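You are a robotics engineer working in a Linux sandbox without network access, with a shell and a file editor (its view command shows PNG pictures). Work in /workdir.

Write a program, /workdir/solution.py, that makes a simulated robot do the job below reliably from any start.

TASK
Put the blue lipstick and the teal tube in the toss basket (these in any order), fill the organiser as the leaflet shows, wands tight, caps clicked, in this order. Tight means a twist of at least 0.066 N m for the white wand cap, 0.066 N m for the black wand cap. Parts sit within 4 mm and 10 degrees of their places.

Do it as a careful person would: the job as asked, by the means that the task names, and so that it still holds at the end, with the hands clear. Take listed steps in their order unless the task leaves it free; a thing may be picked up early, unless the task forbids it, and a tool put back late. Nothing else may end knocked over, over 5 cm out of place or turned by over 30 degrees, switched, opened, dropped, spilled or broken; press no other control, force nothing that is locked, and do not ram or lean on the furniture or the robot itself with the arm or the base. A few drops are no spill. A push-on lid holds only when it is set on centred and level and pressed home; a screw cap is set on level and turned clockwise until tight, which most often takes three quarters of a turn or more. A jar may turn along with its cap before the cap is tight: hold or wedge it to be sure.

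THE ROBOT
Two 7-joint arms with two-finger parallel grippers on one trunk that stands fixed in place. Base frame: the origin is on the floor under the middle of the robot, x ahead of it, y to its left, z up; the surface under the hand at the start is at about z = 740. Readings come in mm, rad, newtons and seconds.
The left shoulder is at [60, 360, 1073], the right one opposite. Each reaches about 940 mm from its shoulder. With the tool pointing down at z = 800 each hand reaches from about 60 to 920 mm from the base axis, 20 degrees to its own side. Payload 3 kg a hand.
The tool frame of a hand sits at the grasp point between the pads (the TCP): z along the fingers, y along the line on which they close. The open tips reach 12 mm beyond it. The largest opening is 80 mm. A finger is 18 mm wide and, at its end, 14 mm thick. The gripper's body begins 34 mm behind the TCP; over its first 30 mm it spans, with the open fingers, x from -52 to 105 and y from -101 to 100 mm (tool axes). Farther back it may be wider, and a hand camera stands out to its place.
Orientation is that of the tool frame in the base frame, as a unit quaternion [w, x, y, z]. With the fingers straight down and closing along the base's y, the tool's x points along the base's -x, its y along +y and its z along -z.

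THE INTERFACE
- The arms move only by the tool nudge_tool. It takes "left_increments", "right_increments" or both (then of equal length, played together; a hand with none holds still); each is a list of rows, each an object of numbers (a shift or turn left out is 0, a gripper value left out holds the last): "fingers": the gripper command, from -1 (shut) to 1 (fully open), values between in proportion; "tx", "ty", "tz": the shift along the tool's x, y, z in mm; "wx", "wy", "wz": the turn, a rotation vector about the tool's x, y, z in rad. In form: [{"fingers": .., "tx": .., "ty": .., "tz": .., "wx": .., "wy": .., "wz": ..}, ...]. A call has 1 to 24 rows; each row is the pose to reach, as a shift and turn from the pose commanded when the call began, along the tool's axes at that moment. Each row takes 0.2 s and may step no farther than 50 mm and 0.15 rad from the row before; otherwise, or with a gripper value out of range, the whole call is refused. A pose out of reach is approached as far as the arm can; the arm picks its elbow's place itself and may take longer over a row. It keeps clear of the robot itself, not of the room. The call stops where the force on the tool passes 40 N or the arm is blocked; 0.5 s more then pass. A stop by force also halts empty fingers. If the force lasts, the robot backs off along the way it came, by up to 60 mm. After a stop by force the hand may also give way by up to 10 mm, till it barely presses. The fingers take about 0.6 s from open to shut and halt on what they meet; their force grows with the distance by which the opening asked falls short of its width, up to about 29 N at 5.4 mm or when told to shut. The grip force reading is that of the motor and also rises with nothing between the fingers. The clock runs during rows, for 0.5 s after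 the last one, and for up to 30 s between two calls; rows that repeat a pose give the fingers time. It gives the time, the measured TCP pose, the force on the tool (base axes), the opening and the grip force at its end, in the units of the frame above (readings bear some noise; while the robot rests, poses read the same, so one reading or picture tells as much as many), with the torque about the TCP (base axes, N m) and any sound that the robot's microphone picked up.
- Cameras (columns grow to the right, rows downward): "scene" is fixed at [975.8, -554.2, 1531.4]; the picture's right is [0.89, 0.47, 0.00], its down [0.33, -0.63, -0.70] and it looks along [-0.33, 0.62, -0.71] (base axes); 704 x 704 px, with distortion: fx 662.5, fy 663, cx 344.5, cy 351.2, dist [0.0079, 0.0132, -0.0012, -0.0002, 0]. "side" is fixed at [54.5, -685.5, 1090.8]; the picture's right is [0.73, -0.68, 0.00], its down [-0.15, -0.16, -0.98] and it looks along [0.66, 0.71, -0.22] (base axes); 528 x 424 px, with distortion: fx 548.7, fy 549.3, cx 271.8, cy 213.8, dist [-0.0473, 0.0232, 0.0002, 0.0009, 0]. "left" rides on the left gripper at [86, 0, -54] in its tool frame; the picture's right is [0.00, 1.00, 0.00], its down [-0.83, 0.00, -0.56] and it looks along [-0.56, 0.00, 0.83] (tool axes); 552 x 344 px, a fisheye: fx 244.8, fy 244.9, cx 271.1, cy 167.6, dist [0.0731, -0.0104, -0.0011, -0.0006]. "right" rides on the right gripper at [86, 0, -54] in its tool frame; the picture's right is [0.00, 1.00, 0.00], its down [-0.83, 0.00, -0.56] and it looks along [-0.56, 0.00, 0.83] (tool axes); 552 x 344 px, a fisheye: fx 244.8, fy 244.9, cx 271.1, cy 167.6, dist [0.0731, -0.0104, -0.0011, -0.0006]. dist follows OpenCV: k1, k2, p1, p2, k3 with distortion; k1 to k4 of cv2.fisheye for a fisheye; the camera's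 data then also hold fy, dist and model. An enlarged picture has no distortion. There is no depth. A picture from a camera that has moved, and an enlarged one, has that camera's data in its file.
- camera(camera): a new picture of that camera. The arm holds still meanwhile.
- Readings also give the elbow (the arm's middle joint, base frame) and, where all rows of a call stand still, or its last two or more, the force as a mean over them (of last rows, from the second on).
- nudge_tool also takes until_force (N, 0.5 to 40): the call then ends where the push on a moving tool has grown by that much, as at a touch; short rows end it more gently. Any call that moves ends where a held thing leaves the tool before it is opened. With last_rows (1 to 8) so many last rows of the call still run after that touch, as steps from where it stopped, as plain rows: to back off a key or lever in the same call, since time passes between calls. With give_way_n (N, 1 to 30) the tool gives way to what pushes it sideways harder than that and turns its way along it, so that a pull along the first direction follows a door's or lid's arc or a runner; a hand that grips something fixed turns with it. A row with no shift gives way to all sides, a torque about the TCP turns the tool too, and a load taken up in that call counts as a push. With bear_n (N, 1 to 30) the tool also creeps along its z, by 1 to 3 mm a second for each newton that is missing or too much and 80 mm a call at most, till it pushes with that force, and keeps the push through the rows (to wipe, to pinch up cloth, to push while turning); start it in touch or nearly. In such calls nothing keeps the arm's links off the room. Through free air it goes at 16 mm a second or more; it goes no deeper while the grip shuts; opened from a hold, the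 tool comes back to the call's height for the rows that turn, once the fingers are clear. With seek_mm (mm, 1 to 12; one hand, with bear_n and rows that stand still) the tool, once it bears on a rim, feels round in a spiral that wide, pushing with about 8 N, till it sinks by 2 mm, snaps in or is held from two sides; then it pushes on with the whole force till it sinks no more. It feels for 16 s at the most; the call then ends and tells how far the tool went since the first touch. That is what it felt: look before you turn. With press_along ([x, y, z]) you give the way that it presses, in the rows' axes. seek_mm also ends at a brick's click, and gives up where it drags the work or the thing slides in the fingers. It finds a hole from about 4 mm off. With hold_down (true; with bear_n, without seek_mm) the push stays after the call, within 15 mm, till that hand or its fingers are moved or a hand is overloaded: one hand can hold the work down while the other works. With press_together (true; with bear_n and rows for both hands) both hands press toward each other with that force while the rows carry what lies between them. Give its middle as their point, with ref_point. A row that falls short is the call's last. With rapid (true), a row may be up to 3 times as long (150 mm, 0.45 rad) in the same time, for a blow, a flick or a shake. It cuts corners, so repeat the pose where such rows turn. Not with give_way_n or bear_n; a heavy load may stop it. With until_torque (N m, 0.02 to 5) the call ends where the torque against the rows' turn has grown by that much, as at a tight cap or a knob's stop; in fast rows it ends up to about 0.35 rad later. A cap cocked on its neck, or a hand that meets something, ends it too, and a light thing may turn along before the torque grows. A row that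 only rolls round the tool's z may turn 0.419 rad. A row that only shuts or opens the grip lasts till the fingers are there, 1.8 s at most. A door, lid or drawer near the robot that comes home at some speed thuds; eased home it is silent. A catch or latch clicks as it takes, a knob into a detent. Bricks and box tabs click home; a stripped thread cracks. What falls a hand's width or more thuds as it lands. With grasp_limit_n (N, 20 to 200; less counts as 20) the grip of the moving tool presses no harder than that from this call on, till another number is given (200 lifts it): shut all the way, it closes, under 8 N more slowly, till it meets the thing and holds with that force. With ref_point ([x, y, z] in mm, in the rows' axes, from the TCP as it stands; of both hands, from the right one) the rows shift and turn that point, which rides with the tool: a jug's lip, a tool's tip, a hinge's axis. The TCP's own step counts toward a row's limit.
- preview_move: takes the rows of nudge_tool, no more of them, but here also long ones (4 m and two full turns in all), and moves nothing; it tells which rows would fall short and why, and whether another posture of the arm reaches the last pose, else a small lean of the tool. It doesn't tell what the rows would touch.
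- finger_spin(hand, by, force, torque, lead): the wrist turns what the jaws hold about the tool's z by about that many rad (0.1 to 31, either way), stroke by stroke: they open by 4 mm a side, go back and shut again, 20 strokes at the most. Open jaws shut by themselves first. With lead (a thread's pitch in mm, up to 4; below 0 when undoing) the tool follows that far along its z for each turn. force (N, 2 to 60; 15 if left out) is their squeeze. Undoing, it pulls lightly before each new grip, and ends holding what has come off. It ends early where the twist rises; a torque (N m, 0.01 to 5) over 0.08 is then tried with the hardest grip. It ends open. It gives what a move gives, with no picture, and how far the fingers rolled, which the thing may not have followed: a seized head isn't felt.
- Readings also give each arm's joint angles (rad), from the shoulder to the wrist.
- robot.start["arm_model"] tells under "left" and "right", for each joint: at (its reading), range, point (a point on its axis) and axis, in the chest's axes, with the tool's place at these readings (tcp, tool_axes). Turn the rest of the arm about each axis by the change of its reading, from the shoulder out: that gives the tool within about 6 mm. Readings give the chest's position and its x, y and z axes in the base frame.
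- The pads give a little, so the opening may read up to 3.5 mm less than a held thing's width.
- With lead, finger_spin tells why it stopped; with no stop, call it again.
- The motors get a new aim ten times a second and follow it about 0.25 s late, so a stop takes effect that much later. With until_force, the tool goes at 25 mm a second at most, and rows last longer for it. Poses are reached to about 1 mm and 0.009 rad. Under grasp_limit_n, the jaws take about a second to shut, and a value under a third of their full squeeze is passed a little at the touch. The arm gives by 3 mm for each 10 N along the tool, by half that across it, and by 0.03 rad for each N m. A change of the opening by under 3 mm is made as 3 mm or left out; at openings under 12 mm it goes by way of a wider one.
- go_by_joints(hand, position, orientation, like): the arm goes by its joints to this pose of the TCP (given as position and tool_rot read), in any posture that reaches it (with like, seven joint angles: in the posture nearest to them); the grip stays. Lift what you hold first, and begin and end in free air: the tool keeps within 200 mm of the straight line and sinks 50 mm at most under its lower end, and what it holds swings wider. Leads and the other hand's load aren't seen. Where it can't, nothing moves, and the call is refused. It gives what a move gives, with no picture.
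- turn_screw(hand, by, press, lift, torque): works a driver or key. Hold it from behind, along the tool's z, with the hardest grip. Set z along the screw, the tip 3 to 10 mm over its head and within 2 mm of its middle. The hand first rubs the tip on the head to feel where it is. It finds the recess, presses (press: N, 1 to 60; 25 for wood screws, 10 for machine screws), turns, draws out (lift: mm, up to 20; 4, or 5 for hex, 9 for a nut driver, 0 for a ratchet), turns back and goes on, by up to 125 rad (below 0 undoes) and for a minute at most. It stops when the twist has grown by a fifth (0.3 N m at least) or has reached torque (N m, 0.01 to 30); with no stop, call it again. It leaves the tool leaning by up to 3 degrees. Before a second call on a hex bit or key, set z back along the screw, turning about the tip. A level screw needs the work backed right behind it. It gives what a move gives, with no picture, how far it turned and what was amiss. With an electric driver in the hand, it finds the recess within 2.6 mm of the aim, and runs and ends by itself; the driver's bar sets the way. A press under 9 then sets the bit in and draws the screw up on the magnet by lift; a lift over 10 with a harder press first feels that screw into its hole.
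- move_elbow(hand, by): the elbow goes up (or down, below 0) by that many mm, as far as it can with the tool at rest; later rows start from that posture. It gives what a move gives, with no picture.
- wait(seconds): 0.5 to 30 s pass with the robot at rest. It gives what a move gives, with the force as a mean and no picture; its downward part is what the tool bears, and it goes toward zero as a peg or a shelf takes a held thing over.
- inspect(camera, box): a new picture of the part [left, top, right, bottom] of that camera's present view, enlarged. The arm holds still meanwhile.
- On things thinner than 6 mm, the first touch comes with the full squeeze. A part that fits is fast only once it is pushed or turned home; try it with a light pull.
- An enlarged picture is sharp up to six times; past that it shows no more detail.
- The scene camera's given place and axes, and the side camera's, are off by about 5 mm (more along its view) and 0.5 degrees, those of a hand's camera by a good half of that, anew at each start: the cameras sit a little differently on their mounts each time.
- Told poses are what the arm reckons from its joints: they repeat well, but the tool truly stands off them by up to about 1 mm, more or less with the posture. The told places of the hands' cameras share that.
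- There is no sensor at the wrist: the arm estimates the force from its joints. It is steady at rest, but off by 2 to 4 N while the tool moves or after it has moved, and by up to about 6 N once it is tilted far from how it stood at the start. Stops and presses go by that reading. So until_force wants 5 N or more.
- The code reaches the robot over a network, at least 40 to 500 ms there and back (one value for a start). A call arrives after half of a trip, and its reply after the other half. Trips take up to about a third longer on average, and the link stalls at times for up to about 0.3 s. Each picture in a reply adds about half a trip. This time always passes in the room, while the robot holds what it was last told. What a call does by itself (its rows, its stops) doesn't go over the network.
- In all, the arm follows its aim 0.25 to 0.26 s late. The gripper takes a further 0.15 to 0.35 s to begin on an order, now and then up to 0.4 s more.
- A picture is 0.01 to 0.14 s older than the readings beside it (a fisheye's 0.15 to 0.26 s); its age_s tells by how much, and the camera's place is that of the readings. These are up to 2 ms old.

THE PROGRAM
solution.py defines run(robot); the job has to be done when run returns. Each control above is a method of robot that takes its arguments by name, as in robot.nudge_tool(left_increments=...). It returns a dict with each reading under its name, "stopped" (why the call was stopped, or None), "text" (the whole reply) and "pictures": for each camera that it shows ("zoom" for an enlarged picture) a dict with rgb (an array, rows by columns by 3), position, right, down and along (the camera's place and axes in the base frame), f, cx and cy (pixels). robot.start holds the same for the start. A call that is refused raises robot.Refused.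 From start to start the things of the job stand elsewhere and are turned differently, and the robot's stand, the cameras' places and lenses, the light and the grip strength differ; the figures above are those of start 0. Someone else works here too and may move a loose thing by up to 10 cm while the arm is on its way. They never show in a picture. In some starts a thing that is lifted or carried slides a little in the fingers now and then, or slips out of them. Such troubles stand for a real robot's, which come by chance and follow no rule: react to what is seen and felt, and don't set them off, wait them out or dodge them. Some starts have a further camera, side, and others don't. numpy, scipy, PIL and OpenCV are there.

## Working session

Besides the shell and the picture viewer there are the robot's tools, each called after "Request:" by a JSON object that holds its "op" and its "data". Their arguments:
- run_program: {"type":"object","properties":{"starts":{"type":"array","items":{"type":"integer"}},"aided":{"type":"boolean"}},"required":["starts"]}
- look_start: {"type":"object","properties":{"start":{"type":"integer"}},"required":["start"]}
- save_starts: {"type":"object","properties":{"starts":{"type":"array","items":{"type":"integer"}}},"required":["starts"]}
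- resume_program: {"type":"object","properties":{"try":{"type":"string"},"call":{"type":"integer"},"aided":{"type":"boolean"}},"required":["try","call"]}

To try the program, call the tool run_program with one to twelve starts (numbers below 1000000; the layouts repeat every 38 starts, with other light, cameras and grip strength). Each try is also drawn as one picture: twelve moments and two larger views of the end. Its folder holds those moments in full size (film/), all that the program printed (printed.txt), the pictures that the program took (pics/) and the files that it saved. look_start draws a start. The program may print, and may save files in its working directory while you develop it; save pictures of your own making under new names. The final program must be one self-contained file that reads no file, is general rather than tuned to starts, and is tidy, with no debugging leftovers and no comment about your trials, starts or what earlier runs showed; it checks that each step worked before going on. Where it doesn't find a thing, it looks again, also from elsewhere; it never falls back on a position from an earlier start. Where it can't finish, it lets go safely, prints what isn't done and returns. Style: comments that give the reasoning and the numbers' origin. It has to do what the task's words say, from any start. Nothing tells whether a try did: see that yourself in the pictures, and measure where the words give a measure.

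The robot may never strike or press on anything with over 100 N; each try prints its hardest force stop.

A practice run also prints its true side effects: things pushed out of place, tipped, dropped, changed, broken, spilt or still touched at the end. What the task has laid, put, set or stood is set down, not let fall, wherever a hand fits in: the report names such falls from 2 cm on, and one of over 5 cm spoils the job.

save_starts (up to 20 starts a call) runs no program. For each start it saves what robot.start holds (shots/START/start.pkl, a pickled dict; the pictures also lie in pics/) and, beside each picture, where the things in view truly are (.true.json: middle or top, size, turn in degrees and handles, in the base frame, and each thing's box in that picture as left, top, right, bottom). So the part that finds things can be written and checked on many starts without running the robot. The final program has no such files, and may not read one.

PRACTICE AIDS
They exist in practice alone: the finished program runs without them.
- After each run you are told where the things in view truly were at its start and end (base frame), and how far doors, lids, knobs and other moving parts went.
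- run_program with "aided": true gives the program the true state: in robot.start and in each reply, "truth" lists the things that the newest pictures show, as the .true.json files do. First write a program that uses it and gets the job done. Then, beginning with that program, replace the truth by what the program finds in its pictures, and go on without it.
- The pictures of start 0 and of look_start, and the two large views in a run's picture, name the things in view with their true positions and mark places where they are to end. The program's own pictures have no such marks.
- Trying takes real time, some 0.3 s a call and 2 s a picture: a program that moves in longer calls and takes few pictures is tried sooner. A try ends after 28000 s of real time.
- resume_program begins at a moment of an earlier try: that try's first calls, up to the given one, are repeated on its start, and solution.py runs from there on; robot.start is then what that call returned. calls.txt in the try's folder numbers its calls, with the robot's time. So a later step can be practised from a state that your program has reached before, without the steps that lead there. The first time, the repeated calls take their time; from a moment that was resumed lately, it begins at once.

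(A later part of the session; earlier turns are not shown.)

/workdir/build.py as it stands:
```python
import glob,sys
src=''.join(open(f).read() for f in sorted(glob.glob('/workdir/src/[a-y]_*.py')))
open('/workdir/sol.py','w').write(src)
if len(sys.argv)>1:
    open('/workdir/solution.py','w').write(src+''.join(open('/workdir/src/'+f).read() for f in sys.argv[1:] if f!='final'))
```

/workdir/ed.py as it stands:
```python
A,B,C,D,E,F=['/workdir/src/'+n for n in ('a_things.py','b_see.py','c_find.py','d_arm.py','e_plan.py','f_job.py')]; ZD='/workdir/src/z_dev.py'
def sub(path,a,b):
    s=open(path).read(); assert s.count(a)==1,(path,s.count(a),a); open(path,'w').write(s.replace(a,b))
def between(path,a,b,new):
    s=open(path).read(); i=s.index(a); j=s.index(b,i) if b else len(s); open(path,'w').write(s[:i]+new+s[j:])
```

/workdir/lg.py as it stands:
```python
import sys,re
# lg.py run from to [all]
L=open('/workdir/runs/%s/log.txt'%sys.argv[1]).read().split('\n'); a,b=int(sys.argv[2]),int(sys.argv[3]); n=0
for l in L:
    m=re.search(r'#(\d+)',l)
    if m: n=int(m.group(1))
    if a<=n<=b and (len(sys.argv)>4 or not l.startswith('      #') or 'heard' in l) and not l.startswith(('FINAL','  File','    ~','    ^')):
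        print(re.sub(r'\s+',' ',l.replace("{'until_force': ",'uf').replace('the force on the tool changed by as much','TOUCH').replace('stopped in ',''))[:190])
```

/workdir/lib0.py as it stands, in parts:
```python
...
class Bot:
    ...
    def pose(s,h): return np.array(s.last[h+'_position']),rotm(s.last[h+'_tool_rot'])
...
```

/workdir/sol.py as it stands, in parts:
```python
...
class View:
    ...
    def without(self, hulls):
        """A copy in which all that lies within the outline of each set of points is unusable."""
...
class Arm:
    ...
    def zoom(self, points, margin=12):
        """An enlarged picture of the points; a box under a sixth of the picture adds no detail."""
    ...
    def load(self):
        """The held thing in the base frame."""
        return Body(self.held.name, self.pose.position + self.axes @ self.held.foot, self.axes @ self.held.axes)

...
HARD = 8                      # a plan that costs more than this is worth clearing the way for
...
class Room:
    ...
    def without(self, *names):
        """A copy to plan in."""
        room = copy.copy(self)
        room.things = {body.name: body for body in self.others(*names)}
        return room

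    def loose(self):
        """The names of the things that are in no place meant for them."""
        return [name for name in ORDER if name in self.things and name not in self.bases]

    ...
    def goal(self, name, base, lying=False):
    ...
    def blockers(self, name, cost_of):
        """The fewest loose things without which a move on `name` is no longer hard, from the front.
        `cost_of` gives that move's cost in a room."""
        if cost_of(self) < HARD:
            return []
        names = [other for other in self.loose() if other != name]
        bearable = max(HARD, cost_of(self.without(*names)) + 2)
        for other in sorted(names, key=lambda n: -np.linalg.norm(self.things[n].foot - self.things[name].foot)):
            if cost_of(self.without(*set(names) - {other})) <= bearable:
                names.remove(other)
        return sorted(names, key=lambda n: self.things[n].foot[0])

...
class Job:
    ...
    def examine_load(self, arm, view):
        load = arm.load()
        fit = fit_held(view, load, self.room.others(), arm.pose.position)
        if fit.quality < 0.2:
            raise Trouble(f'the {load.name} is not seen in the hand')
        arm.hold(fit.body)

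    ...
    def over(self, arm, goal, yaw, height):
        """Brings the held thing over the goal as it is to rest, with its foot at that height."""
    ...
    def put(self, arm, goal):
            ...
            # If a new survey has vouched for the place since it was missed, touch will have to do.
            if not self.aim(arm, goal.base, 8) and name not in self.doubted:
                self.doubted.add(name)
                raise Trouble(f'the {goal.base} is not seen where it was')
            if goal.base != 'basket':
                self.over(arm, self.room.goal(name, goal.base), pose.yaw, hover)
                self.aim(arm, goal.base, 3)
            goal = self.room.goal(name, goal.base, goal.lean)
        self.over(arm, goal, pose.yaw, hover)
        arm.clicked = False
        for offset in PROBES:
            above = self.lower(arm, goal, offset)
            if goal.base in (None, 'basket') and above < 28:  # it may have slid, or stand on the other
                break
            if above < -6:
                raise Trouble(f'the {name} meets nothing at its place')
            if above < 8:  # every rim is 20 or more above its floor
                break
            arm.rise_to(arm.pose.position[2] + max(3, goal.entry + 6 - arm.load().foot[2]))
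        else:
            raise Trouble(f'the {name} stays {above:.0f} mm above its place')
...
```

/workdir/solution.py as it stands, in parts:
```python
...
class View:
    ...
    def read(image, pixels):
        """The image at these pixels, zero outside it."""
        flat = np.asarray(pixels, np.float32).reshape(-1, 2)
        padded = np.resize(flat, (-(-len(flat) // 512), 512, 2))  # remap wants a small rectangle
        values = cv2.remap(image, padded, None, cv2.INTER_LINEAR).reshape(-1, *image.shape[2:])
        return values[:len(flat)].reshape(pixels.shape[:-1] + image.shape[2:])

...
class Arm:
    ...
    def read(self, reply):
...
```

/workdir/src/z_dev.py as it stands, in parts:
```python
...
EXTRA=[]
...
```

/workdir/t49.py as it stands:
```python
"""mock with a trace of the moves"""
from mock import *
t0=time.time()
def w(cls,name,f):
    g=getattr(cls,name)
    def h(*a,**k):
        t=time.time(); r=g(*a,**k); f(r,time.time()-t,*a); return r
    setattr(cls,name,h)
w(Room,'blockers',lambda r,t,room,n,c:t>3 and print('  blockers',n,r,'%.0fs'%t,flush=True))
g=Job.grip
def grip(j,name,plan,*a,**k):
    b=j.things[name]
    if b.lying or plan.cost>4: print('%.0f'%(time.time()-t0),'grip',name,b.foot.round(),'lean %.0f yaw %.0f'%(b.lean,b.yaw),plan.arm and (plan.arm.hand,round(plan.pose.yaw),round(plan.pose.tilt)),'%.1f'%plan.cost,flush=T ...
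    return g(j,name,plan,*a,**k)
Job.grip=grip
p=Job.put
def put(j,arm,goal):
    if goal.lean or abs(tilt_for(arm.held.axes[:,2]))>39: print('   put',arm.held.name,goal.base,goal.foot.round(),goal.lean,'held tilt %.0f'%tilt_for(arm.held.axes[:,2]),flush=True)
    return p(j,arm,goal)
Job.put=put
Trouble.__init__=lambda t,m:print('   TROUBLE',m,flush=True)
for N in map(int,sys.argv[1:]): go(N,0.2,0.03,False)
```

```bash
cd /workdir; cat > p9.py <<'EOF'
from ed import *
sub(E,'''        if cost_of(self) < HARD:
            return []
        names = [other for other in self.loose() if other != name]
        bearable = max(HARD, cost_of(self.without(*names)) + 2)
''','''        names, cost = [other for other in self.loose() if other != name], cost_of(self)
        if cost < HARD or cost <= (bearable := max(HARD, cost_of(self.without(*names)) + 2)):
            return []
''')
sub(F,'''        self.over(arm, goal, pose.yaw, hover)
        arm.clicked = False
''','''        self.over(arm, goal, pose.yaw, hover)
        if goal.base == 'stand':  # its holes are known from the wands that stood in them
            self.examine_load(arm, arm.zoom(arm.load().skin))
        arm.clicked = False
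''')
EOF
python p9.py; python build.py; sed -i "s/^Trouble.__init__/pu=Job.push\ndef push(j,n): b=j.things[n]; print('  PUSH',n,b.foot.round(),round(b.yaw),sorted((round(o.distance(b.skin).min()),o.name) for o in j.room.others(n))[:3],flush=True); return pu(j,n)\nJob.push=push\nTrouble.__init__/" t49.py
export OMP_NUM_THREADS=1;  (timeout 400 python t49.py 9 > o1.txt 2>&1 &) ; timeout 400 python t49.py 10 48 86 > o2.txt 2>&1; sleep 10; tail -n 15 o1.txt; cat o2.txt
```

```text
163 grip black wand cap [470. -10. 750.] lean 90 yaw -180 ('right', 180, -40) 5.3
   put black wand cap stand [ 714. -167.  752.] 0 held tilt 50
   TROUBLE the black wand cap slipped out of the fingers
165 grip black wand cap [ 653. -210.  750.] lean 90 yaw 95 ('right', 113, -47) 7.3
   put black wand cap stand [ 714. -167.  752.] 0 held tilt 43
   TROUBLE the black wand cap slipped out of the fingers
  blockers black wand cap [] 3s
  blockers black wand cap [] 48s
  PUSH black wand cap [ 690. -176.  750.] -103 [(4, 'stand'), (18, 'basket'), (46, 'teal tube')]
   TROUBLE no hand can get at the black wand cap
  blockers black wand cap [] 3s
  blockers black wand cap [] 49s
  PUSH black wand cap [ 690. -176.  750.] -103 [(4, 'stand'), (18, 'basket'), (46, 'teal tube')]
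   TROUBLE no hand can get at the black wand cap
  blockers black wand cap [] 4s
  blockers teal tube [] 5s
  blockers blue lipstick [] 4s
   TROUBLE the blue lipstick slipped out of the fingers
  blockers blue lipstick [] 14s
84 grip blue lipstick [ 701. -246.  750.] lean 90 yaw -132 ('right', 48, 0) 11.9
   put blue lipstick None [460.   0. 750.] 90 held tilt -90
  blockers blue lipstick [] 4s
96 grip blue lipstick [460.   0. 750.] lean 90 yaw -180 ('right', 180, -47) 5.2
   put blue lipstick basket [ 765. -177.  742.] 0 held tilt 43
  blockers black lipstick [] 3s
  blockers red lipstick [] 3s
10 15/15 837 calls 145s  ['slip blue lipstick'] extra ['teal tube', 'blue lipstick'] ['blue lipstick>lie r0:11.9', 'blue lipstick>basket r-47:5.2'] []
   TROUBLE the brown lip cream slipped out of the fingers
193 grip brown lip cream [476. 106. 750.] lean 90 yaw -121 ('left', -121, -40) 4.8
   put brown lip cream None [450. -40. 740.] 0 held tilt 50
48 15/15 841 calls 79s  ['slip brown lip cream'] extra ['teal tube', 'blue lipstick', 'brown lip cream'] ['brown lip cream>None l-39:4.8'] []
  blockers teal tube [] 3s
  blockers blue lipstick [] 3s
   TROUBLE the black wand cap slipped out of the fingers
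  blockers black wand cap [] 5s
279 grip black wand cap [635.  43. 750.] lean 90 yaw -43 ('left', -34, 0) 13.2
   put black wand cap None [470. -40. 750.] 90 held tilt 90
280 grip black wand cap [470. -40. 750.] lean 90 yaw 180 ('right', 180, -40) 5.1
   put black wand cap stand [743. -79. 752.] 0 held tilt 50
   TROUBLE the gold lipstick slipped out of the fingers
  blockers gold lipstick [] 12s
310 grip gold lipstick [700. 108. 750.] lean 90 yaw -44 ('left', -39, 0) 13.4
   put gold lipstick None [470. -40. 750.] 90 held tilt 90
  blockers gold lipstick [] 3s
319 grip gold lipstick [470. -40. 750.] lean 90 yaw 180 ('left', -180, -47) 6.6
   put gold lipstick None [450. -40. 740.] 0 held tilt 43
86 15/15 1003 calls 121s  ['slip black wand cap', 'slip gold lipstick'] extra ['teal tube', 'blue lipstick', 'gold lipstick'] ['black wand cap>lie l0:13.2', 'black wand cap>stand r-39:5.1', 'gold lipstick>lie l0:13.4', 'gold lipstick>None l-47:6.6'] []
```

```bash
cd /workdir; cat src/z_drop2.txt; cat > src/z_drop3.txt <<'EOF'
EXTRA.append(lambda spy,keep:setattr(spy,'drop',lambda n:0 if n in spy.drops else 0.02 if 'tube' in n else 0.008 if 'wand' in n else 0.001))
EOF
python build.py z_dev.py z_drop3.txt; python -c "import ast;ast.parse(open('solution.py').read())"; pkill -f t49.py
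```

```text
EXTRA.append(lambda spy,keep:setattr(spy,'drop',lambda name:0.008 if len(spy.drops)<6 else 0))
```

Request:
{"op": "run_program", "data": {"starts": [96,97,98,99,100,101,102,103], "aided": true}}

```text
start 96: the program ran to its end; ended at 2345 s after 1271 calls; force stops 0; side effects: none; picture: runs/028_start96/film.png
truly, at the start (base frame, mm): blue lipstick middle [648.0, 75.0, 770.0], turned -117.0 degrees; toss basket top [532.0, -69.0, 742.0], turned 47.0 degrees; teal tube middle [679.0, 298.0, 781.0], turned -44.0 degrees; marble organiser middle [764.0, 121.0, 755.0], turned 80.0 degrees; gold satin lipstick middle [559.0, 137.0, 774.0], turned -138.0 degrees; black satin lipstick middle [447.0, 176.0, 774.0], turned 43.0 degrees; red satin lipstick middle [542.0, 351.0, 774.0], turned -22.0 degrees; green satin lipstick middle [613.0, 273.0, 778.0], turned 179.0 degrees; pink lip cream middle [779.0, -236.0, 773.0], turned 161.0 degrees; orange lip cream middle [694.0, -32.0, 789.0], turned -81.0 degrees; purple lip cream middle [566.0, 63.0, 773.0], turned -73.0 degrees; brown lip cream middle [614.0, -174.0, 789.0], turned -76.0 degrees; gold lipstick cap middle [667.0, 168.0, 762.0], turned -175.0 degrees; black lipstick cap middle [841.0, 283.0, 762.0], turned 78.0 degrees; red lipstick cap middle [640.0, -47.0, 762.0], turned 120.0 degrees; white wand cap middle [790.0, -125.0, 795.0], turned -82.0 degrees
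truly, at the end (base frame, mm): blue lipstick middle [550.0, -51.0, 772.0], turned 139.0 degrees; toss basket top [532.0, -69.0, 742.0], turned 47.0 degrees; teal tube middle [516.0, -87.0, 783.0], turned -90.0 degrees; marble organiser middle [764.0, 121.0, 755.0], turned 80.0 degrees; gold satin lipstick middle [774.0, 57.0, 784.0], turned -75.0 degrees; black satin lipstick middle [781.0, 98.0, 784.0], turned 106.0 degrees; red satin lipstick middle [786.0, 137.0, 784.0], turned 15.0 degrees; green satin lipstick middle [794.0, 176.0, 788.0], turned -104.0 degrees; pink lip cream middle [729.0, 66.0, 783.0], turned 166.0 degrees; orange lip cream middle [736.0, 105.0, 799.0], turned -100.0 degrees; purple lip cream middle [742.0, 145.0, 783.0], turned 170.0 degrees; brown lip cream middle [748.0, 183.0, 799.0], turned -100.0 degrees; gold lipstick cap middle [774.0, 57.0, 804.0], turned 163.0 degrees; black lipstick cap middle [781.0, 98.0, 804.0], turned 86.0 degrees; red lipstick cap middle [786.0, 137.0, 804.0], turned 90.0 degrees; white wand cap middle [729.0, 66.0, 805.0], turned 76.0 degrees
Looking again: the teal tube slipped out of the fingers.
Looking again: the teal tube slipped out of the fingers.
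Looking again: the pink lip cream slipped out of the fingers.
Looking again: the hand has no room to put the black wand cap.
Looking again: the black wand cap slipped out of the fingers.
Looking again: the hand has no room to put the black wand cap.
Looking again: the green lipstick slipped out of the fingers.
All is in its place.
done 15/15 calls 1268 real 1996 cpu 281

start 97: the program ran to its end; ended at 1388 s after 846 calls; force stops 0; side effects: none; picture: runs/028_start97/film.png
truly, at the start (base frame, mm): blue lipstick middle [700.0, 274.0, 770.0], turned -25.0 degrees; toss basket top [537.0, -177.0, 742.0], turned -49.0 degrees; teal tube middle [731.0, 413.0, 781.0], turned -101.0 degrees; marble organiser middle [646.0, 109.0, 755.0], turned -90.0 degrees; gold satin lipstick middle [509.0, 272.0, 774.0], turned 115.0 degrees; black satin lipstick middle [791.0, 172.0, 774.0], turned -96.0 degrees; red satin lipstick middle [655.0, 391.0, 774.0], turned -102.0 degrees; green satin lipstick middle [688.0, 339.0, 778.0], turned -72.0 degrees; pink lip cream middle [541.0, 168.0, 773.0], turned -22.0 degrees; orange lip cream middle [503.0, 47.0, 789.0], turned -91.0 degrees; purple lip cream middle [778.0, -44.0, 773.0], turned 59.0 degrees; brown lip cream middle [606.0, -15.0, 789.0], turned -98.0 degrees; gold lipstick cap middle [497.0, 447.0, 762.0], turned -22.0 degrees; black lipstick cap middle [558.0, 86.0, 762.0], turned -100.0 degrees; red lipstick cap middle [654.0, 270.0, 762.0], turned 117.0 degrees; white wand cap middle [746.0, 72.0, 795.0], turned -76.0 degrees
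truly, at the end (base frame, mm): blue lipstick middle [522.0, -159.0, 772.0], turned -169.0 degrees; toss basket top [537.0, -177.0, 742.0], turned -49.0 degrees; teal tube middle [553.0, -195.0, 783.0], turned -99.0 degrees; marble organiser middle [646.0, 109.0, 755.0], turned -90.0 degrees; gold satin lipstick middle [625.0, 168.0, 784.0], turned -12.0 degrees; black satin lipstick middle [626.0, 130.0, 784.0], turned -69.0 degrees; red satin lipstick middle [626.0, 89.0, 784.0], turned -46.0 degrees; green satin lipstick middle [626.0, 49.0, 788.0], turned -36.0 degrees; pink lip cream middle [672.0, 169.0, 783.0], turned 0.0 degrees; orange lip cream middle [673.0, 128.0, 799.0], turned -89.0 degrees; purple lip cream middle [672.0, 89.0, 783.0], turned -179.0 degrees; brown lip cream middle [672.0, 49.0, 799.0], turned -90.0 degrees; gold lipstick cap middle [625.0, 168.0, 804.0], turned 13.0 degrees; black lipstick cap middle [626.0, 130.0, 804.0], turned -148.0 degrees; red lipstick cap middle [626.0, 89.0, 804.0], turned 121.0 degrees; white wand cap middle [672.0, 169.0, 805.0], turned 91.0 degrees
Looking again: the white wand cap slipped out of the fingers.
All is in its place.
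done 15/15 calls 846 real 1361 cpu 179

start 98: the program ran to its end; ended at 351 s after 181 calls; force stops 0; side effects: none; picture: runs/028_start98/film.png
truly, at the start (base frame, mm): blue lipstick middle [728.0, 338.0, 770.0], turned 125.0 degrees; toss basket top [694.0, -283.0, 742.0], turned 26.0 degrees; teal tube middle [674.0, 251.0, 781.0], turned -101.0 degrees; marble organiser middle [622.0, 6.0, 755.0], turned -40.0 degrees; gold satin lipstick middle [726.0, 173.0, 774.0], turned 122.0 degrees; black satin lipstick middle [554.0, 161.0, 774.0], turned -87.0 degrees; red satin lipstick middle [874.0, 117.0, 774.0], turned 58.0 degrees; green satin lipstick middle [832.0, 172.0, 778.0], turned -88.0 degrees; pink lip cream middle [658.0, -177.0, 773.0], turned 32.0 degrees; orange lip cream middle [694.0, -132.0, 789.0], turned -83.0 degrees; purple lip cream middle [837.0, 49.0, 773.0], turned 98.0 degrees; brown lip cream middle [766.0, -108.0, 789.0], turned -114.0 degrees; gold lipstick cap middle [886.0, -15.0, 762.0], turned 164.0 degrees; black lipstick cap middle [764.0, 84.0, 762.0], turned 160.0 degrees; red lipstick cap middle [547.0, 216.0, 762.0], turned 25.0 degrees; white wand cap middle [812.0, -164.0, 795.0], turned -90.0 degrees
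truly, at the end (base frame, mm): blue lipstick middle [728.0, 338.0, 770.0], turned 125.0 degrees; toss basket top [694.0, -283.0, 742.0], turned 26.0 degrees; teal tube middle [674.0, 251.0, 781.0], turned -101.0 degrees; marble organiser middle [622.0, 6.0, 755.0], turned -40.0 degrees; gold satin lipstick middle [726.0, 173.0, 774.0], turned 122.0 degrees; black satin lipstick middle [554.0, 161.0, 774.0], turned -87.0 degrees; red satin lipstick middle [874.0, 117.0, 774.0], turned 58.0 degrees; green satin lipstick middle [832.0, 172.0, 778.0], turned -88.0 degrees; pink lip cream middle [658.0, -177.0, 773.0], turned 32.0 degrees; orange lip cream middle [470.0, -100.0, 789.0], turned -11.0 degrees; purple lip cream middle [452.0, 99.0, 773.0], turned 39.0 degrees; brown lip cream middle [439.0, -10.0, 789.0], turned -90.0 degrees; gold lipstick cap middle [886.0, -15.0, 762.0], turned 164.0 degrees; black lipstick cap middle [764.0, 84.0, 762.0], turned 160.0 degrees; red lipstick cap middle [547.0, 216.0, 762.0], turned 25.0 degrees; white wand cap middle [812.0, -164.0, 795.0], turned -90.0 degrees
Looking again: the left arm fell short of a pose.
Looking again: the left arm fell short of a pose.
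Looking again: the left arm fell short of a pose.
Looking again: the left arm fell short of a pose.
Looking again: the left arm fell short of a pose.
Looking again: the left arm fell short of a pose.
Looking again: the left arm fell short of a pose.
Looking again: the left arm fell short of a pose.
Not done: teal tube, blue lipstick, pink lip cream, orange lip cream, purple lip cream, brown lip cream, white wand cap, black wand cap, gold lipstick, black lipstick, red lipstick, green lipstick, gold cap, black cap, red cap.
done 0/15 calls 181 real 588 cpu 174

start 99: the program ran to its end; ended at 1712 s after 902 calls; force stops 0; side effects: none; picture: runs/028_start99/film.png
truly, at the start (base frame, mm): blue lipstick middle [716.0, 335.0, 770.0], turned 114.0 degrees; toss basket top [643.0, -229.0, 742.0], turned -1.0 degrees; teal tube middle [835.0, 243.0, 781.0], turned -86.0 degrees; marble organiser middle [543.0, 197.0, 755.0], turned -167.0 degrees; gold satin lipstick middle [702.0, 198.0, 774.0], turned 107.0 degrees; black satin lipstick middle [740.0, 69.0, 774.0], turned 45.0 degrees; red satin lipstick middle [679.0, 105.0, 774.0], turned 103.0 degrees; green satin lipstick middle [635.0, 452.0, 778.0], turned 33.0 degrees; pink lip cream middle [512.0, 38.0, 773.0], turned -55.0 degrees; orange lip cream middle [620.0, -89.0, 789.0], turned -90.0 degrees; purple lip cream middle [533.0, -150.0, 773.0], turned -106.0 degrees; brown lip cream middle [809.0, -71.0, 789.0], turned -58.0 degrees; gold lipstick cap middle [724.0, 24.0, 762.0], turned -44.0 degrees; black lipstick cap middle [827.0, 81.0, 762.0], turned -170.0 degrees; red lipstick cap middle [665.0, 379.0, 762.0], turned -138.0 degrees; white wand cap middle [752.0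, -53.0, 795.0], turned -86.0 degrees
truly, at the end (base frame, mm): blue lipstick middle [667.0, -231.0, 772.0], turned -28.0 degrees; toss basket top [643.0, -229.0, 742.0], turned -1.0 degrees; teal tube middle [618.0, -230.0, 783.0], turned -132.0 degrees; marble organiser middle [542.0, 197.0, 755.0], turned -167.0 degrees; gold satin lipstick middle [596.0, 229.0, 784.0], turned 136.0 degrees; black satin lipstick middle [557.0, 220.0, 784.0], turned 41.0 degrees; red satin lipstick middle [518.0, 212.0, 784.0], turned -162.0 degrees; green satin lipstick middle [479.0, 204.0, 788.0], turned -45.0 degrees; pink lip cream middle [606.0, 184.0, 783.0], turned -67.0 degrees; orange lip cream middle [568.0, 176.0, 799.0], turned -78.0 degrees; purple lip cream middle [529.0, 167.0, 783.0], turned 12.0 degrees; brown lip cream middle [491.0, 159.0, 799.0], turned -78.0 degrees; gold lipstick cap middle [596.0, 229.0, 804.0], turned -86.0 degrees; black lipstick cap middle [557.0, 220.0, 804.0], turned 82.0 degrees; red lipstick cap middle [518.0, 212.0, 804.0], turned -131.0 degrees; white wand cap middle [606.0, 184.0, 805.0], turned 23.0 degrees
Looking again: the teal tube slipped out of the fingers.
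Looking again: the black wand cap slipped out of the fingers.
All is in its place.
done 15/15 calls 900 real 1590 cpu 214

start 100: the program ran to its end; ended at 1554 s after 861 calls; force stops 0; side effects: none; picture: runs/028_start100/film.png
truly, at the start (base frame, mm): blue lipstick middle [694.0, 103.0, 770.0], turned -2.0 degrees; toss basket top [659.0, -176.0, 742.0], turned 98.0 degrees; teal tube middle [809.0, 239.0, 781.0], turned -61.0 degrees; marble organiser middle [662.0, -30.0, 755.0], turned -174.0 degrees; gold satin lipstick middle [563.0, 255.0, 774.0], turned 164.0 degrees; black satin lipstick middle [843.0, -40.0, 774.0], turned -172.0 degrees; red satin lipstick middle [815.0, 85.0, 774.0], turned 128.0 degrees; green satin lipstick middle [866.0, 111.0, 778.0], turned 42.0 degrees; pink lip cream middle [560.0, -163.0, 773.0], turned -154.0 degrees; orange lip cream middle [737.0, -126.0, 789.0], turned -72.0 degrees; purple lip cream middle [665.0, 149.0, 773.0], turned -151.0 degrees; brown lip cream middle [835.0, -87.0, 789.0], turned -88.0 degrees; gold lipstick cap middle [563.0, 141.0, 762.0], turned 122.0 degrees; black lipstick cap middle [639.0, 376.0, 762.0], turned -29.0 degrees; red lipstick cap middle [694.0, 255.0, 762.0], turned 84.0 degrees; white wand cap middle [813.0, -179.0, 795.0], turned -95.0 degrees
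truly, at the end (base frame, mm): blue lipstick middle [657.0, -152.0, 772.0], turned 8.0 degrees; toss basket top [659.0, -176.0, 742.0], turned 98.0 degrees; teal tube middle [663.0, -199.0, 783.0], turned 5.0 degrees; marble organiser middle [662.0, -30.0, 755.0], turned -174.0 degrees; gold satin lipstick middle [720.0, -4.0, 784.0], turned 134.0 degrees; black satin lipstick middle [680.0, -8.0, 784.0], turned 95.0 degrees; red satin lipstick middle [640.0, -13.0, 784.0], turned 65.0 degrees; green satin lipstick middle [601.0, -17.0, 788.0], turned 15.0 degrees; pink lip cream middle [724.0, -50.0, 783.0], turned -85.0 degrees; orange lip cream middle [685.0, -54.0, 799.0], turned 6.0 degrees; purple lip cream middle [645.0, -58.0, 783.0], turned -85.0 degrees; brown lip cream middle [606.0, -62.0, 799.0], turned -84.0 degrees; gold lipstick cap middle [720.0, -4.0, 804.0], turned 118.0 degrees; black lipstick cap middle [680.0, -8.0, 804.0], turned -94.0 degrees; red lipstick cap middle [640.0, -13.0, 804.0], turned 95.0 degrees; white wand cap middle [724.0, -50.0, 805.0], turned 6.0 degrees
Looking again: the black wand cap slipped out of the fingers.
All is in its place.
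done 15/15 calls 860 real 1439 cpu 166

start 101: the program ran to its end; ended at 1742 s after 988 calls; force stops 0; side effects: none; picture: runs/028_start101/film.png
truly, at the start (base frame, mm): blue lipstick middle [538.0, 94.0, 770.0], turned -180.0 degrees; toss basket top [658.0, -265.0, 742.0], turned -90.0 degrees; teal tube middle [716.0, 361.0, 781.0], turned -56.0 degrees; marble organiser middle [661.0, 18.0, 755.0], turned -2.0 degrees; gold satin lipstick middle [633.0, 288.0, 774.0], turned 151.0 degrees; black satin lipstick middle [773.0, 301.0, 774.0], turned -128.0 degrees; red satin lipstick middle [545.0, 273.0, 774.0], turned -108.0 degrees; green satin lipstick middle [501.0, 370.0, 778.0], turned -44.0 degrees; pink lip cream middle [568.0, -113.0, 773.0], turned 171.0 degrees; orange lip cream middle [623.0, -97.0, 789.0], turned -68.0 degrees; purple lip cream middle [615.0, 140.0, 773.0], turned -7.0 degrees; brown lip cream middle [676.0, -82.0, 789.0], turned -56.0 degrees; gold lipstick cap middle [764.0, 172.0, 762.0], turned -141.0 degrees; black lipstick cap middle [809.0, -36.0, 762.0], turned -170.0 degrees; red lipstick cap middle [706.0, 166.0, 762.0], turned 177.0 degrees; white wand cap middle [799.0, -132.0, 795.0], turned -97.0 degrees
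truly, at the end (base frame, mm): blue lipstick middle [658.0, -241.0, 772.0], turned -154.0 degrees; toss basket top [658.0, -265.0, 742.0], turned -90.0 degrees; teal tube middle [659.0, -289.0, 783.0], turned -132.0 degrees; marble organiser middle [661.0, 18.0, 755.0], turned -2.0 degrees; gold satin lipstick middle [601.0, 0.0, 784.0], turned 92.0 degrees; black satin lipstick middle [639.0, -2.0, 784.0], turned -114.0 degrees; red satin lipstick middle [680.0, -3.0, 784.0], turned -145.0 degrees; green satin lipstick middle [721.0, -4.0, 788.0], turned -159.0 degrees; pink lip cream middle [602.0, 45.0, 783.0], turned 86.0 degrees; orange lip cream middle [641.0, 45.0, 799.0], turned -2.0 degrees; purple lip cream middle [681.0, 43.0, 783.0], turned -93.0 degrees; brown lip cream middle [723.0, 42.0, 799.0], turned -2.0 degrees; gold lipstick cap middle [601.0, 0.0, 804.0], turned -98.0 degrees; black lipstick cap middle [639.0, -2.0, 804.0], turned -132.0 degrees; red lipstick cap middle [680.0, -3.0, 804.0], turned 151.0 degrees; white wand cap middle [602.0, 45.0, 805.0], turned -3.0 degrees
Looking again: the teal tube slipped out of the fingers.
Looking again: the orange lip cream slipped out of the fingers.
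Looking again: the green lipstick slipped out of the fingers.
All is in its place.
done 15/15 calls 986 real 1634 cpu 219

start 102: the program ran to its end; ended at 2340 s after 1128 calls; force stops 0; side effects: none; picture: runs/028_start102/film.png
truly, at the start (base frame, mm): blue lipstick middle [725.0, 216.0, 770.0], turned 120.0 degrees; toss basket top [525.0, -229.0, 742.0], turned -170.0 degrees; teal tube middle [760.0, 283.0, 781.0], turned -67.0 degrees; marble organiser middle [506.0, 2.0, 755.0], turned -127.0 degrees; gold satin lipstick middle [426.0, 371.0, 774.0], turned 110.0 degrees; black satin lipstick middle [538.0, 364.0, 774.0], turned -180.0 degrees; red satin lipstick middle [574.0, 236.0, 774.0], turned -122.0 degrees; green satin lipstick middle [617.0, 135.0, 778.0], turned -59.0 degrees; pink lip cream middle [660.0, 143.0, 773.0], turned 179.0 degrees; orange lip cream middle [633.0, 0.0, 789.0], turned -74.0 degrees; purple lip cream middle [765.0, 69.0, 773.0], turned 0.0 degrees; brown lip cream middle [632.0, -143.0, 789.0], turned -74.0 degrees; gold lipstick cap middle [667.0, 50.0, 762.0], turned -158.0 degrees; black lipstick cap middle [675.0, -19.0, 762.0], turned -4.0 degrees; red lipstick cap middle [527.0, 211.0, 762.0], turned 154.0 degrees; white wand cap middle [700.0, -96.0, 795.0], turned -96.0 degrees
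truly, at the end (base frame, mm): blue lipstick middle [548.0, -224.0, 772.0], turned -174.0 degrees; toss basket top [525.0, -229.0, 742.0], turned -170.0 degrees; teal tube middle [501.0, -233.0, 783.0], turned -128.0 degrees; marble organiser middle [506.0, 2.0, 755.0], turned -127.0 degrees; gold satin lipstick middle [527.0, 63.0, 784.0], turned 59.0 degrees; black satin lipstick middle [503.0, 30.0, 784.0], turned 146.0 degrees; red satin lipstick middle [479.0, -1.0, 784.0], turned -18.0 degrees; green satin lipstick middle [455.0, -33.0, 788.0], turned -25.0 degrees; pink lip cream middle [564.0, 35.0, 783.0], turned -39.0 degrees; orange lip cream middle [539.0, 2.0, 799.0], turned -127.0 degrees; purple lip cream middle [515.0, -29.0, 783.0], turned 51.0 degrees; brown lip cream middle [491.0, -61.0, 799.0], turned -37.0 degrees; gold lipstick cap middle [527.0, 63.0, 804.0], turned -71.0 degrees; black lipstick cap middle [503.0, 30.0, 804.0], turned -9.0 degrees; red lipstick cap middle [479.0, -1.0, 804.0], turned 128.0 degrees; white wand cap middle [564.0, 35.0, 805.0], turned 51.0 degrees
Looking again: the white wand cap slipped out of the fingers.
Looking again: the gold lipstick slipped out of the fingers.
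Looking again: the right arm fell short of a pose.
Looking again: it found no way there; nothing moved.
Looking again: it found no way there; nothing moved.
Looking again: it found no way there; nothing moved.
All is in its place.
done 15/15 calls 1123 real 1950 cpu 217

start 103: the program ran to its end; ended at 1511 s after 891 calls; force stops 0; side effects: none; picture: runs/028_start103/film.png
truly, at the start (base frame, mm): blue lipstick middle [570.0, 231.0, 770.0], turned -90.0 degrees; toss basket top [608.0, -265.0, 742.0], turned -90.0 degrees; teal tube middle [613.0, 387.0, 781.0], turned -68.0 degrees; marble organiser middle [598.0, 49.0, 755.0], turned -86.0 degrees; gold satin lipstick middle [672.0, 229.0, 774.0], turned -15.0 degrees; black satin lipstick middle [684.0, 155.0, 774.0], turned 126.0 degrees; red satin lipstick middle [473.0, 307.0, 774.0], turned 171.0 degrees; green satin lipstick middle [763.0, -2.0, 778.0], turned -45.0 degrees; pink lip cream middle [785.0, -195.0, 773.0], turned 32.0 degrees; orange lip cream middle [563.0, -111.0, 789.0], turned -108.0 degrees; purple lip cream middle [694.0, 74.0, 773.0], turned 148.0 degrees; brown lip cream middle [511.0, -82.0, 789.0], turned -99.0 degrees; gold lipstick cap middle [544.0, 270.0, 762.0], turned 102.0 degrees; black lipstick cap middle [428.0, 417.0, 762.0], turned 51.0 degrees; red lipstick cap middle [464.0, 219.0, 762.0], turned -175.0 degrees; white wand cap middle [732.0, -64.0, 795.0], turned -71.0 degrees
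truly, at the end (base frame, mm): blue lipstick middle [607.0, -240.0, 772.0], turned -167.0 degrees; toss basket top [608.0, -265.0, 742.0], turned -90.0 degrees; teal tube middle [607.0, -288.0, 783.0], turned -136.0 degrees; marble organiser middle [598.0, 49.0, 755.0], turned -86.0 degrees; gold satin lipstick middle [574.0, 108.0, 784.0], turned 142.0 degrees; black satin lipstick middle [578.0, 68.0, 784.0], turned -42.0 degrees; red satin lipstick middle [580.0, 29.0, 784.0], turned -66.0 degrees; green satin lipstick middle [582.0, -11.0, 788.0], turned -59.0 degrees; pink lip cream middle [621.0, 111.0, 783.0], turned 2.0 degrees; orange lip cream middle [623.0, 70.0, 799.0], turned -176.0 degrees; purple lip cream middle [626.0, 31.0, 783.0], turned 93.0 degrees; brown lip cream middle [628.0, -8.0, 799.0], turned -87.0 degrees; gold lipstick cap middle [574.0, 108.0, 804.0], turned 7.0 degrees; black lipstick cap middle [578.0, 68.0, 804.0], turned 50.0 degrees; red lipstick cap middle [580.0, 29.0, 804.0], turned -157.0 degrees; white wand cap middle [621.0, 111.0, 805.0], turned 93.0 degrees
Looking again: the teal tube slipped out of the fingers.
All is in its place.
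done 15/15 calls 890 real 1449 cpu 179
```

```bash
cd /workdir; python lg.py 028_start98 140 181 a | cut -c1-200 | grep -v "examine"; echo; grep -n "TROUBLE\|unwind" runs/028_start102/log.txt | cut -c1-160; grep -h "DROP\|searched\|put to.*lean [19]" runs/028*/log.txt | cut -c1-170
```

```text
 TROUBLE #140 the left arm fell short of a pose
 #142 l 3 rows f=1.00 [386.1, 314.1, 954.7] y-24 F [1.5, -0.5, -0.4] M 0.01 gap 80.1 J -1.0 0.8 -2.5 2.0 e1392 
 #143 l 1 rows [386.1, 314.1, 954.7] y-24 F [1.5, -0.5, -0.4] M 0.0 gap 80.1 J -1.0 0.8 -2.5 2.0 e1392 
 #144 l 3 rows f=1.00 [386.1, 314.1, 954.7] y-24 F [1.5, -0.5, -0.4] M 0.02 gap 80.1 J -1.0 0.8 -2.5 2.0 e1392 
 #145 l 10 rows [385.3, 317.4, 955.5] y-23 F [2.2, -0.1, -0.6] M -0.04 gap 80.1 J -1.0 0.8 -2.5 2.1 e1393 ['left hand out of reach, approached as far as the arm can: row 3 (row 3']
 TROUBLE #146 the left arm fell short of a pose
 #148 l 3 rows f=1.00 [385.3, 317.3, 955.6] y-23 F [2.1, -0.2, -0.6] M -0.02 gap 80.1 J -1.0 0.8 -2.5 2.1 e1392 
 #149 l 1 rows [385.3, 317.3, 955.6] y-23 F [2.2, -0.2, -0.6] M -0.02 gap 80.1 J -1.0 0.8 -2.5 2.1 e1392 
 #150 l 3 rows f=1.00 [385.3, 317.3, 955.6] y-23 F [2.1, -0.2, -0.6] M -0.02 gap 80.1 J -1.0 0.8 -2.5 2.1 e1392 
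 #151 l 10 rows [384.3, 319.3, 955.4] y-23 F [2.7, -1.1, -0.9] M 0.02 gap 80.1 J -1.0 0.8 -2.5 2.1 e1393 ['left hand out of reach, approached as far as the arm can: row 3 (row 3']
 TROUBLE #152 the left arm fell short of a pose
 #154 l 3 rows f=1.00 [384.4, 319.3, 955.4] y-23 F [2.7, -1.1, -0.9] M 0.04 gap 80.1 J -1.0 0.8 -2.5 2.1 e1393 
 #155 l 1 rows [384.4, 319.2, 956.6] y-23 F [2.3, -0.7, -1.1] M -0.06 gap 80.1 J -1.0 0.8 -2.5 2.1 e1393 
 #156 l 3 rows f=1.00 [384.4, 319.2, 956.6] y-23 F [2.3, -0.8, -1.2] M -0.06 gap 80.1 J -1.0 0.8 -2.5 2.1 e1393 
 #157 l 10 rows [383.5, 322.3, 956.4] y-23 F [3.2, -0.8, 0.1] M -0.03 gap 80.1 J -1.0 0.8 -2.5 2.1 e1393 ['left hand out of reach, approached as far as the arm can: row 3 (row 3']
 TROUBLE #158 the left arm fell short of a pose
 #160 l 3 rows f=1.00 [383.6, 322.3, 956.4] y-23 F [3.2, -0.7, 0.2] M -0.02 gap 80.1 J -1.0 0.8 -2.5 2.1 e1393 
 #161 l 1 rows [383.5, 322.0, 956.5] y-23 F [2.5, 0.2, 0.7] M 0.02 gap 80.1 J -0.9 0.8 -2.5 2.1 e1394 
 #162 l 3 rows f=1.00 [383.5, 322.3, 956.4] y-23 F [2.3, 0.9, 0.1] M 0.09 gap 80.1 J -0.9 0.8 -2.5 2.1 e1394 
 #163 l 10 rows [382.6, 324.4, 956.4] y-23 F [2.4, 0.5, 0.4] M 0.09 gap 80.1 J -0.9 0.8 -2.5 2.1 e1394 ['left hand out of reach, approached as far as the arm can: row 3 (row 3']
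 TROUBLE #164 the left arm fell short of a pose
 #166 l 3 rows f=1.00 [382.7, 324.5, 956.4] y-23 F [2.6, 0.6, 0.3] M 0.07 gap 80.1 J -0.9 0.8 -2.5 2.1 e1394 
 #167 l 1 rows [382.6, 324.1, 957.4] y-23 F [2.4, -0.7, 0.0] M -0.05 gap 80.1 J -0.9 0.8 -2.5 2.1 e1394 
 #168 l 3 rows f=1.00 [382.6, 324.1, 957.4] y-23 F [2.3, -0.6, -0.1] M -0.04 gap 80.1 J -0.9 0.8 -2.5 2.1 e1394 
 #169 l 10 rows [381.9, 326.9, 957.5] y-22 F [1.9, -0.4, -0.8] M 0.14 gap 80.1 J -0.9 0.7 -2.5 2.1 e1394 ['left hand out of reach, approached as far as the arm can: row 3 (row 3']
 TROUBLE #170 the left arm fell short of a pose
 #172 l 3 rows f=1.00 [381.9, 326.8, 957.5] y-22 F [2.0, -0.5, -0.8] M 0.14 gap 80.1 J -0.9 0.7 -2.5 2.1 e1394 
 #173 l 1 rows [381.9, 326.8, 957.5] y-22 F [1.9, -0.5, -0.8] M 0.15 gap 80.1 J -0.9 0.7 -2.5 2.1 e1394 
 #174 l 3 rows f=1.00 [381.9, 326.8, 957.5] y-22 F [1.9, -0.4, -0.9] M 0.13 gap 80.1 J -0.9 0.7 -2.5 2.1 e1394 
 #175 l 10 rows [380.9, 329.4, 958.5] y-22 F [1.2, -0.1, 0.2] M 0.09 gap 80.1 J -0.9 0.7 -2.5 2.1 e1394 ['left hand out of reach, approached as far as the arm can: row 3 (row 3']
 TROUBLE #176 the left arm fell short of a pose
 #178 l 3 rows f=1.00 [380.9, 329.4, 958.5] y-22 F [1.1, 0.0, 0.2] M 0.09 gap 80.1 J -0.9 0.7 -2.5 2.1 e1394 
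 #179 l 1 rows [380.9, 329.4, 958.5] y-22 F [1.1, 0.1, 0.3] M 0.09 gap 80.1 J -0.9 0.7 -2.5 2.1 e1394 
 #180 l 10 rows [380.5, 331.4, 958.5] y-22 F [1.1, -1.0, 0.1] M 0.06 gap 80.1 J -0.9 0.7 -2.5 2.0 e1393 ['left hand out of reach, approached as far as the arm can: row 3 (row 3']
 TROUBLE #181 the left arm fell short of a pose
END done 0 181 350.6


229:  TROUBLE #263 the white wand cap slipped out of the fingers
541:  TROUBLE #597 the gold lipstick slipped out of the fingers
601:  TROUBLE #683 the right arm fell short of a pose
612:  unwind #695 right [-0.22, -0.78, -0.262, 2.852, -0.213, 1.059, -0.304] []
692:  unwind #799 left [-0.417, -0.759, -0.063, 2.855, -0.051, 1.044, -0.438] []
761:  TROUBLE #888 the left arm fell short of a pose
778:  unwind #905 left [-0.419, -0.757, -0.058, 2.855, -0.049, 1.045, -0.44] []
832:  unwind #978 left [-0.415, -0.756, -0.066, 2.855, -0.049, 1.047, -0.436] []
  DROP #401 black wand cap row 13 of 18 from foot [645.  -58.8 809.2] to hand [644.2, -59.8, 840.9]
  searched black wand cap purple lip cream 
  DROP #107 teal tube row 14 of 24 from foot [ 658.2 -288.9  803.3] to hand [657.5, -290.0, 809.2]
  searched teal tube basket err [-0.6 -1.6  2. ] dyaw 90 ttilt 0
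  DROP #258 orange lip cream row 3 of 8 from foot [642.   42.8 763.5] to hand [642.5, 43.5, 834.5]
  searched orange lip cream organiser err [ 0.1 -1.2  0. ] dyaw 1 ttilt 0
  searched green lipstick None err [ 0.3 -0.5 -0.3] dyaw -0 ttilt 90
  DROP #262 white wand cap row 1 of 10 from foot [698.4 -97.4 806.5] to hand [618.6, -17.6, 936.8]
  searched white wand cap stand err [-0.4 -0.6 -0. ] dyaw -1 ttilt 0
  DROP #596 gold lipstick row 0 of 2 from foot [526.6  62.  775.8] to hand [528.5, 61.5, 826.0]
  searched gold lipstick None err [-1.4  0.3 -0.3] dyaw -0 ttilt 90
  DROP #83 teal tube row 0 of 13 from foot [440.1  29.9 768.6] to hand [439.4, 29.5, 814.0]
  searched teal tube None err [1. 1. 0.] dyaw 89 ttilt 0
  DROP #82 teal tube row 2 of 16 from foot [678.9 297.6 760.4] to hand [630.1, 181.7, 909.0]
  searched teal tube None err [-1.1 -0.4  0.7] dyaw 90 ttilt 0
  searched teal tube None err [-1.  -0.8  0. ] dyaw 90 ttilt 0
  DROP #299 pink lip cream row 17 of 18 from foot [ 780.1 -236.1  760.2] to hand [440.4, 60.5, 821.3]
  searched pink lip cream None err [-0.8 -0.8  0. ] dyaw 0 ttilt 0
  DROP #680 black wand cap row 10 of 16 from foot [ 796.2 -168.9  791.7] to hand [794.4, -167.8, 832.8]
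  searched black wand cap stand 
  searched green lipstick None err [-1.1 -0.9  0. ] dyaw -0 ttilt 0
  searched white wand cap stand err [ 0.8  0.2 -0. ] dyaw 0 ttilt 0
  DROP #83 teal tube row 1 of 19 from foot [835.3 244.4 759.4] to hand [816.3, 207.3, 910.0]
  searched teal tube None err [1.4 0.7 0. ] dyaw 90 ttilt 0
  searched brown lip cream None err [-0.   0.5 -0. ] dyaw 3 ttilt 0
  DROP #520 black wand cap row 1 of 18 from foot [528.  164.8 808.8] to hand [526.6, 165.0, 876.4]
  searched black wand cap purple lip cream 
```

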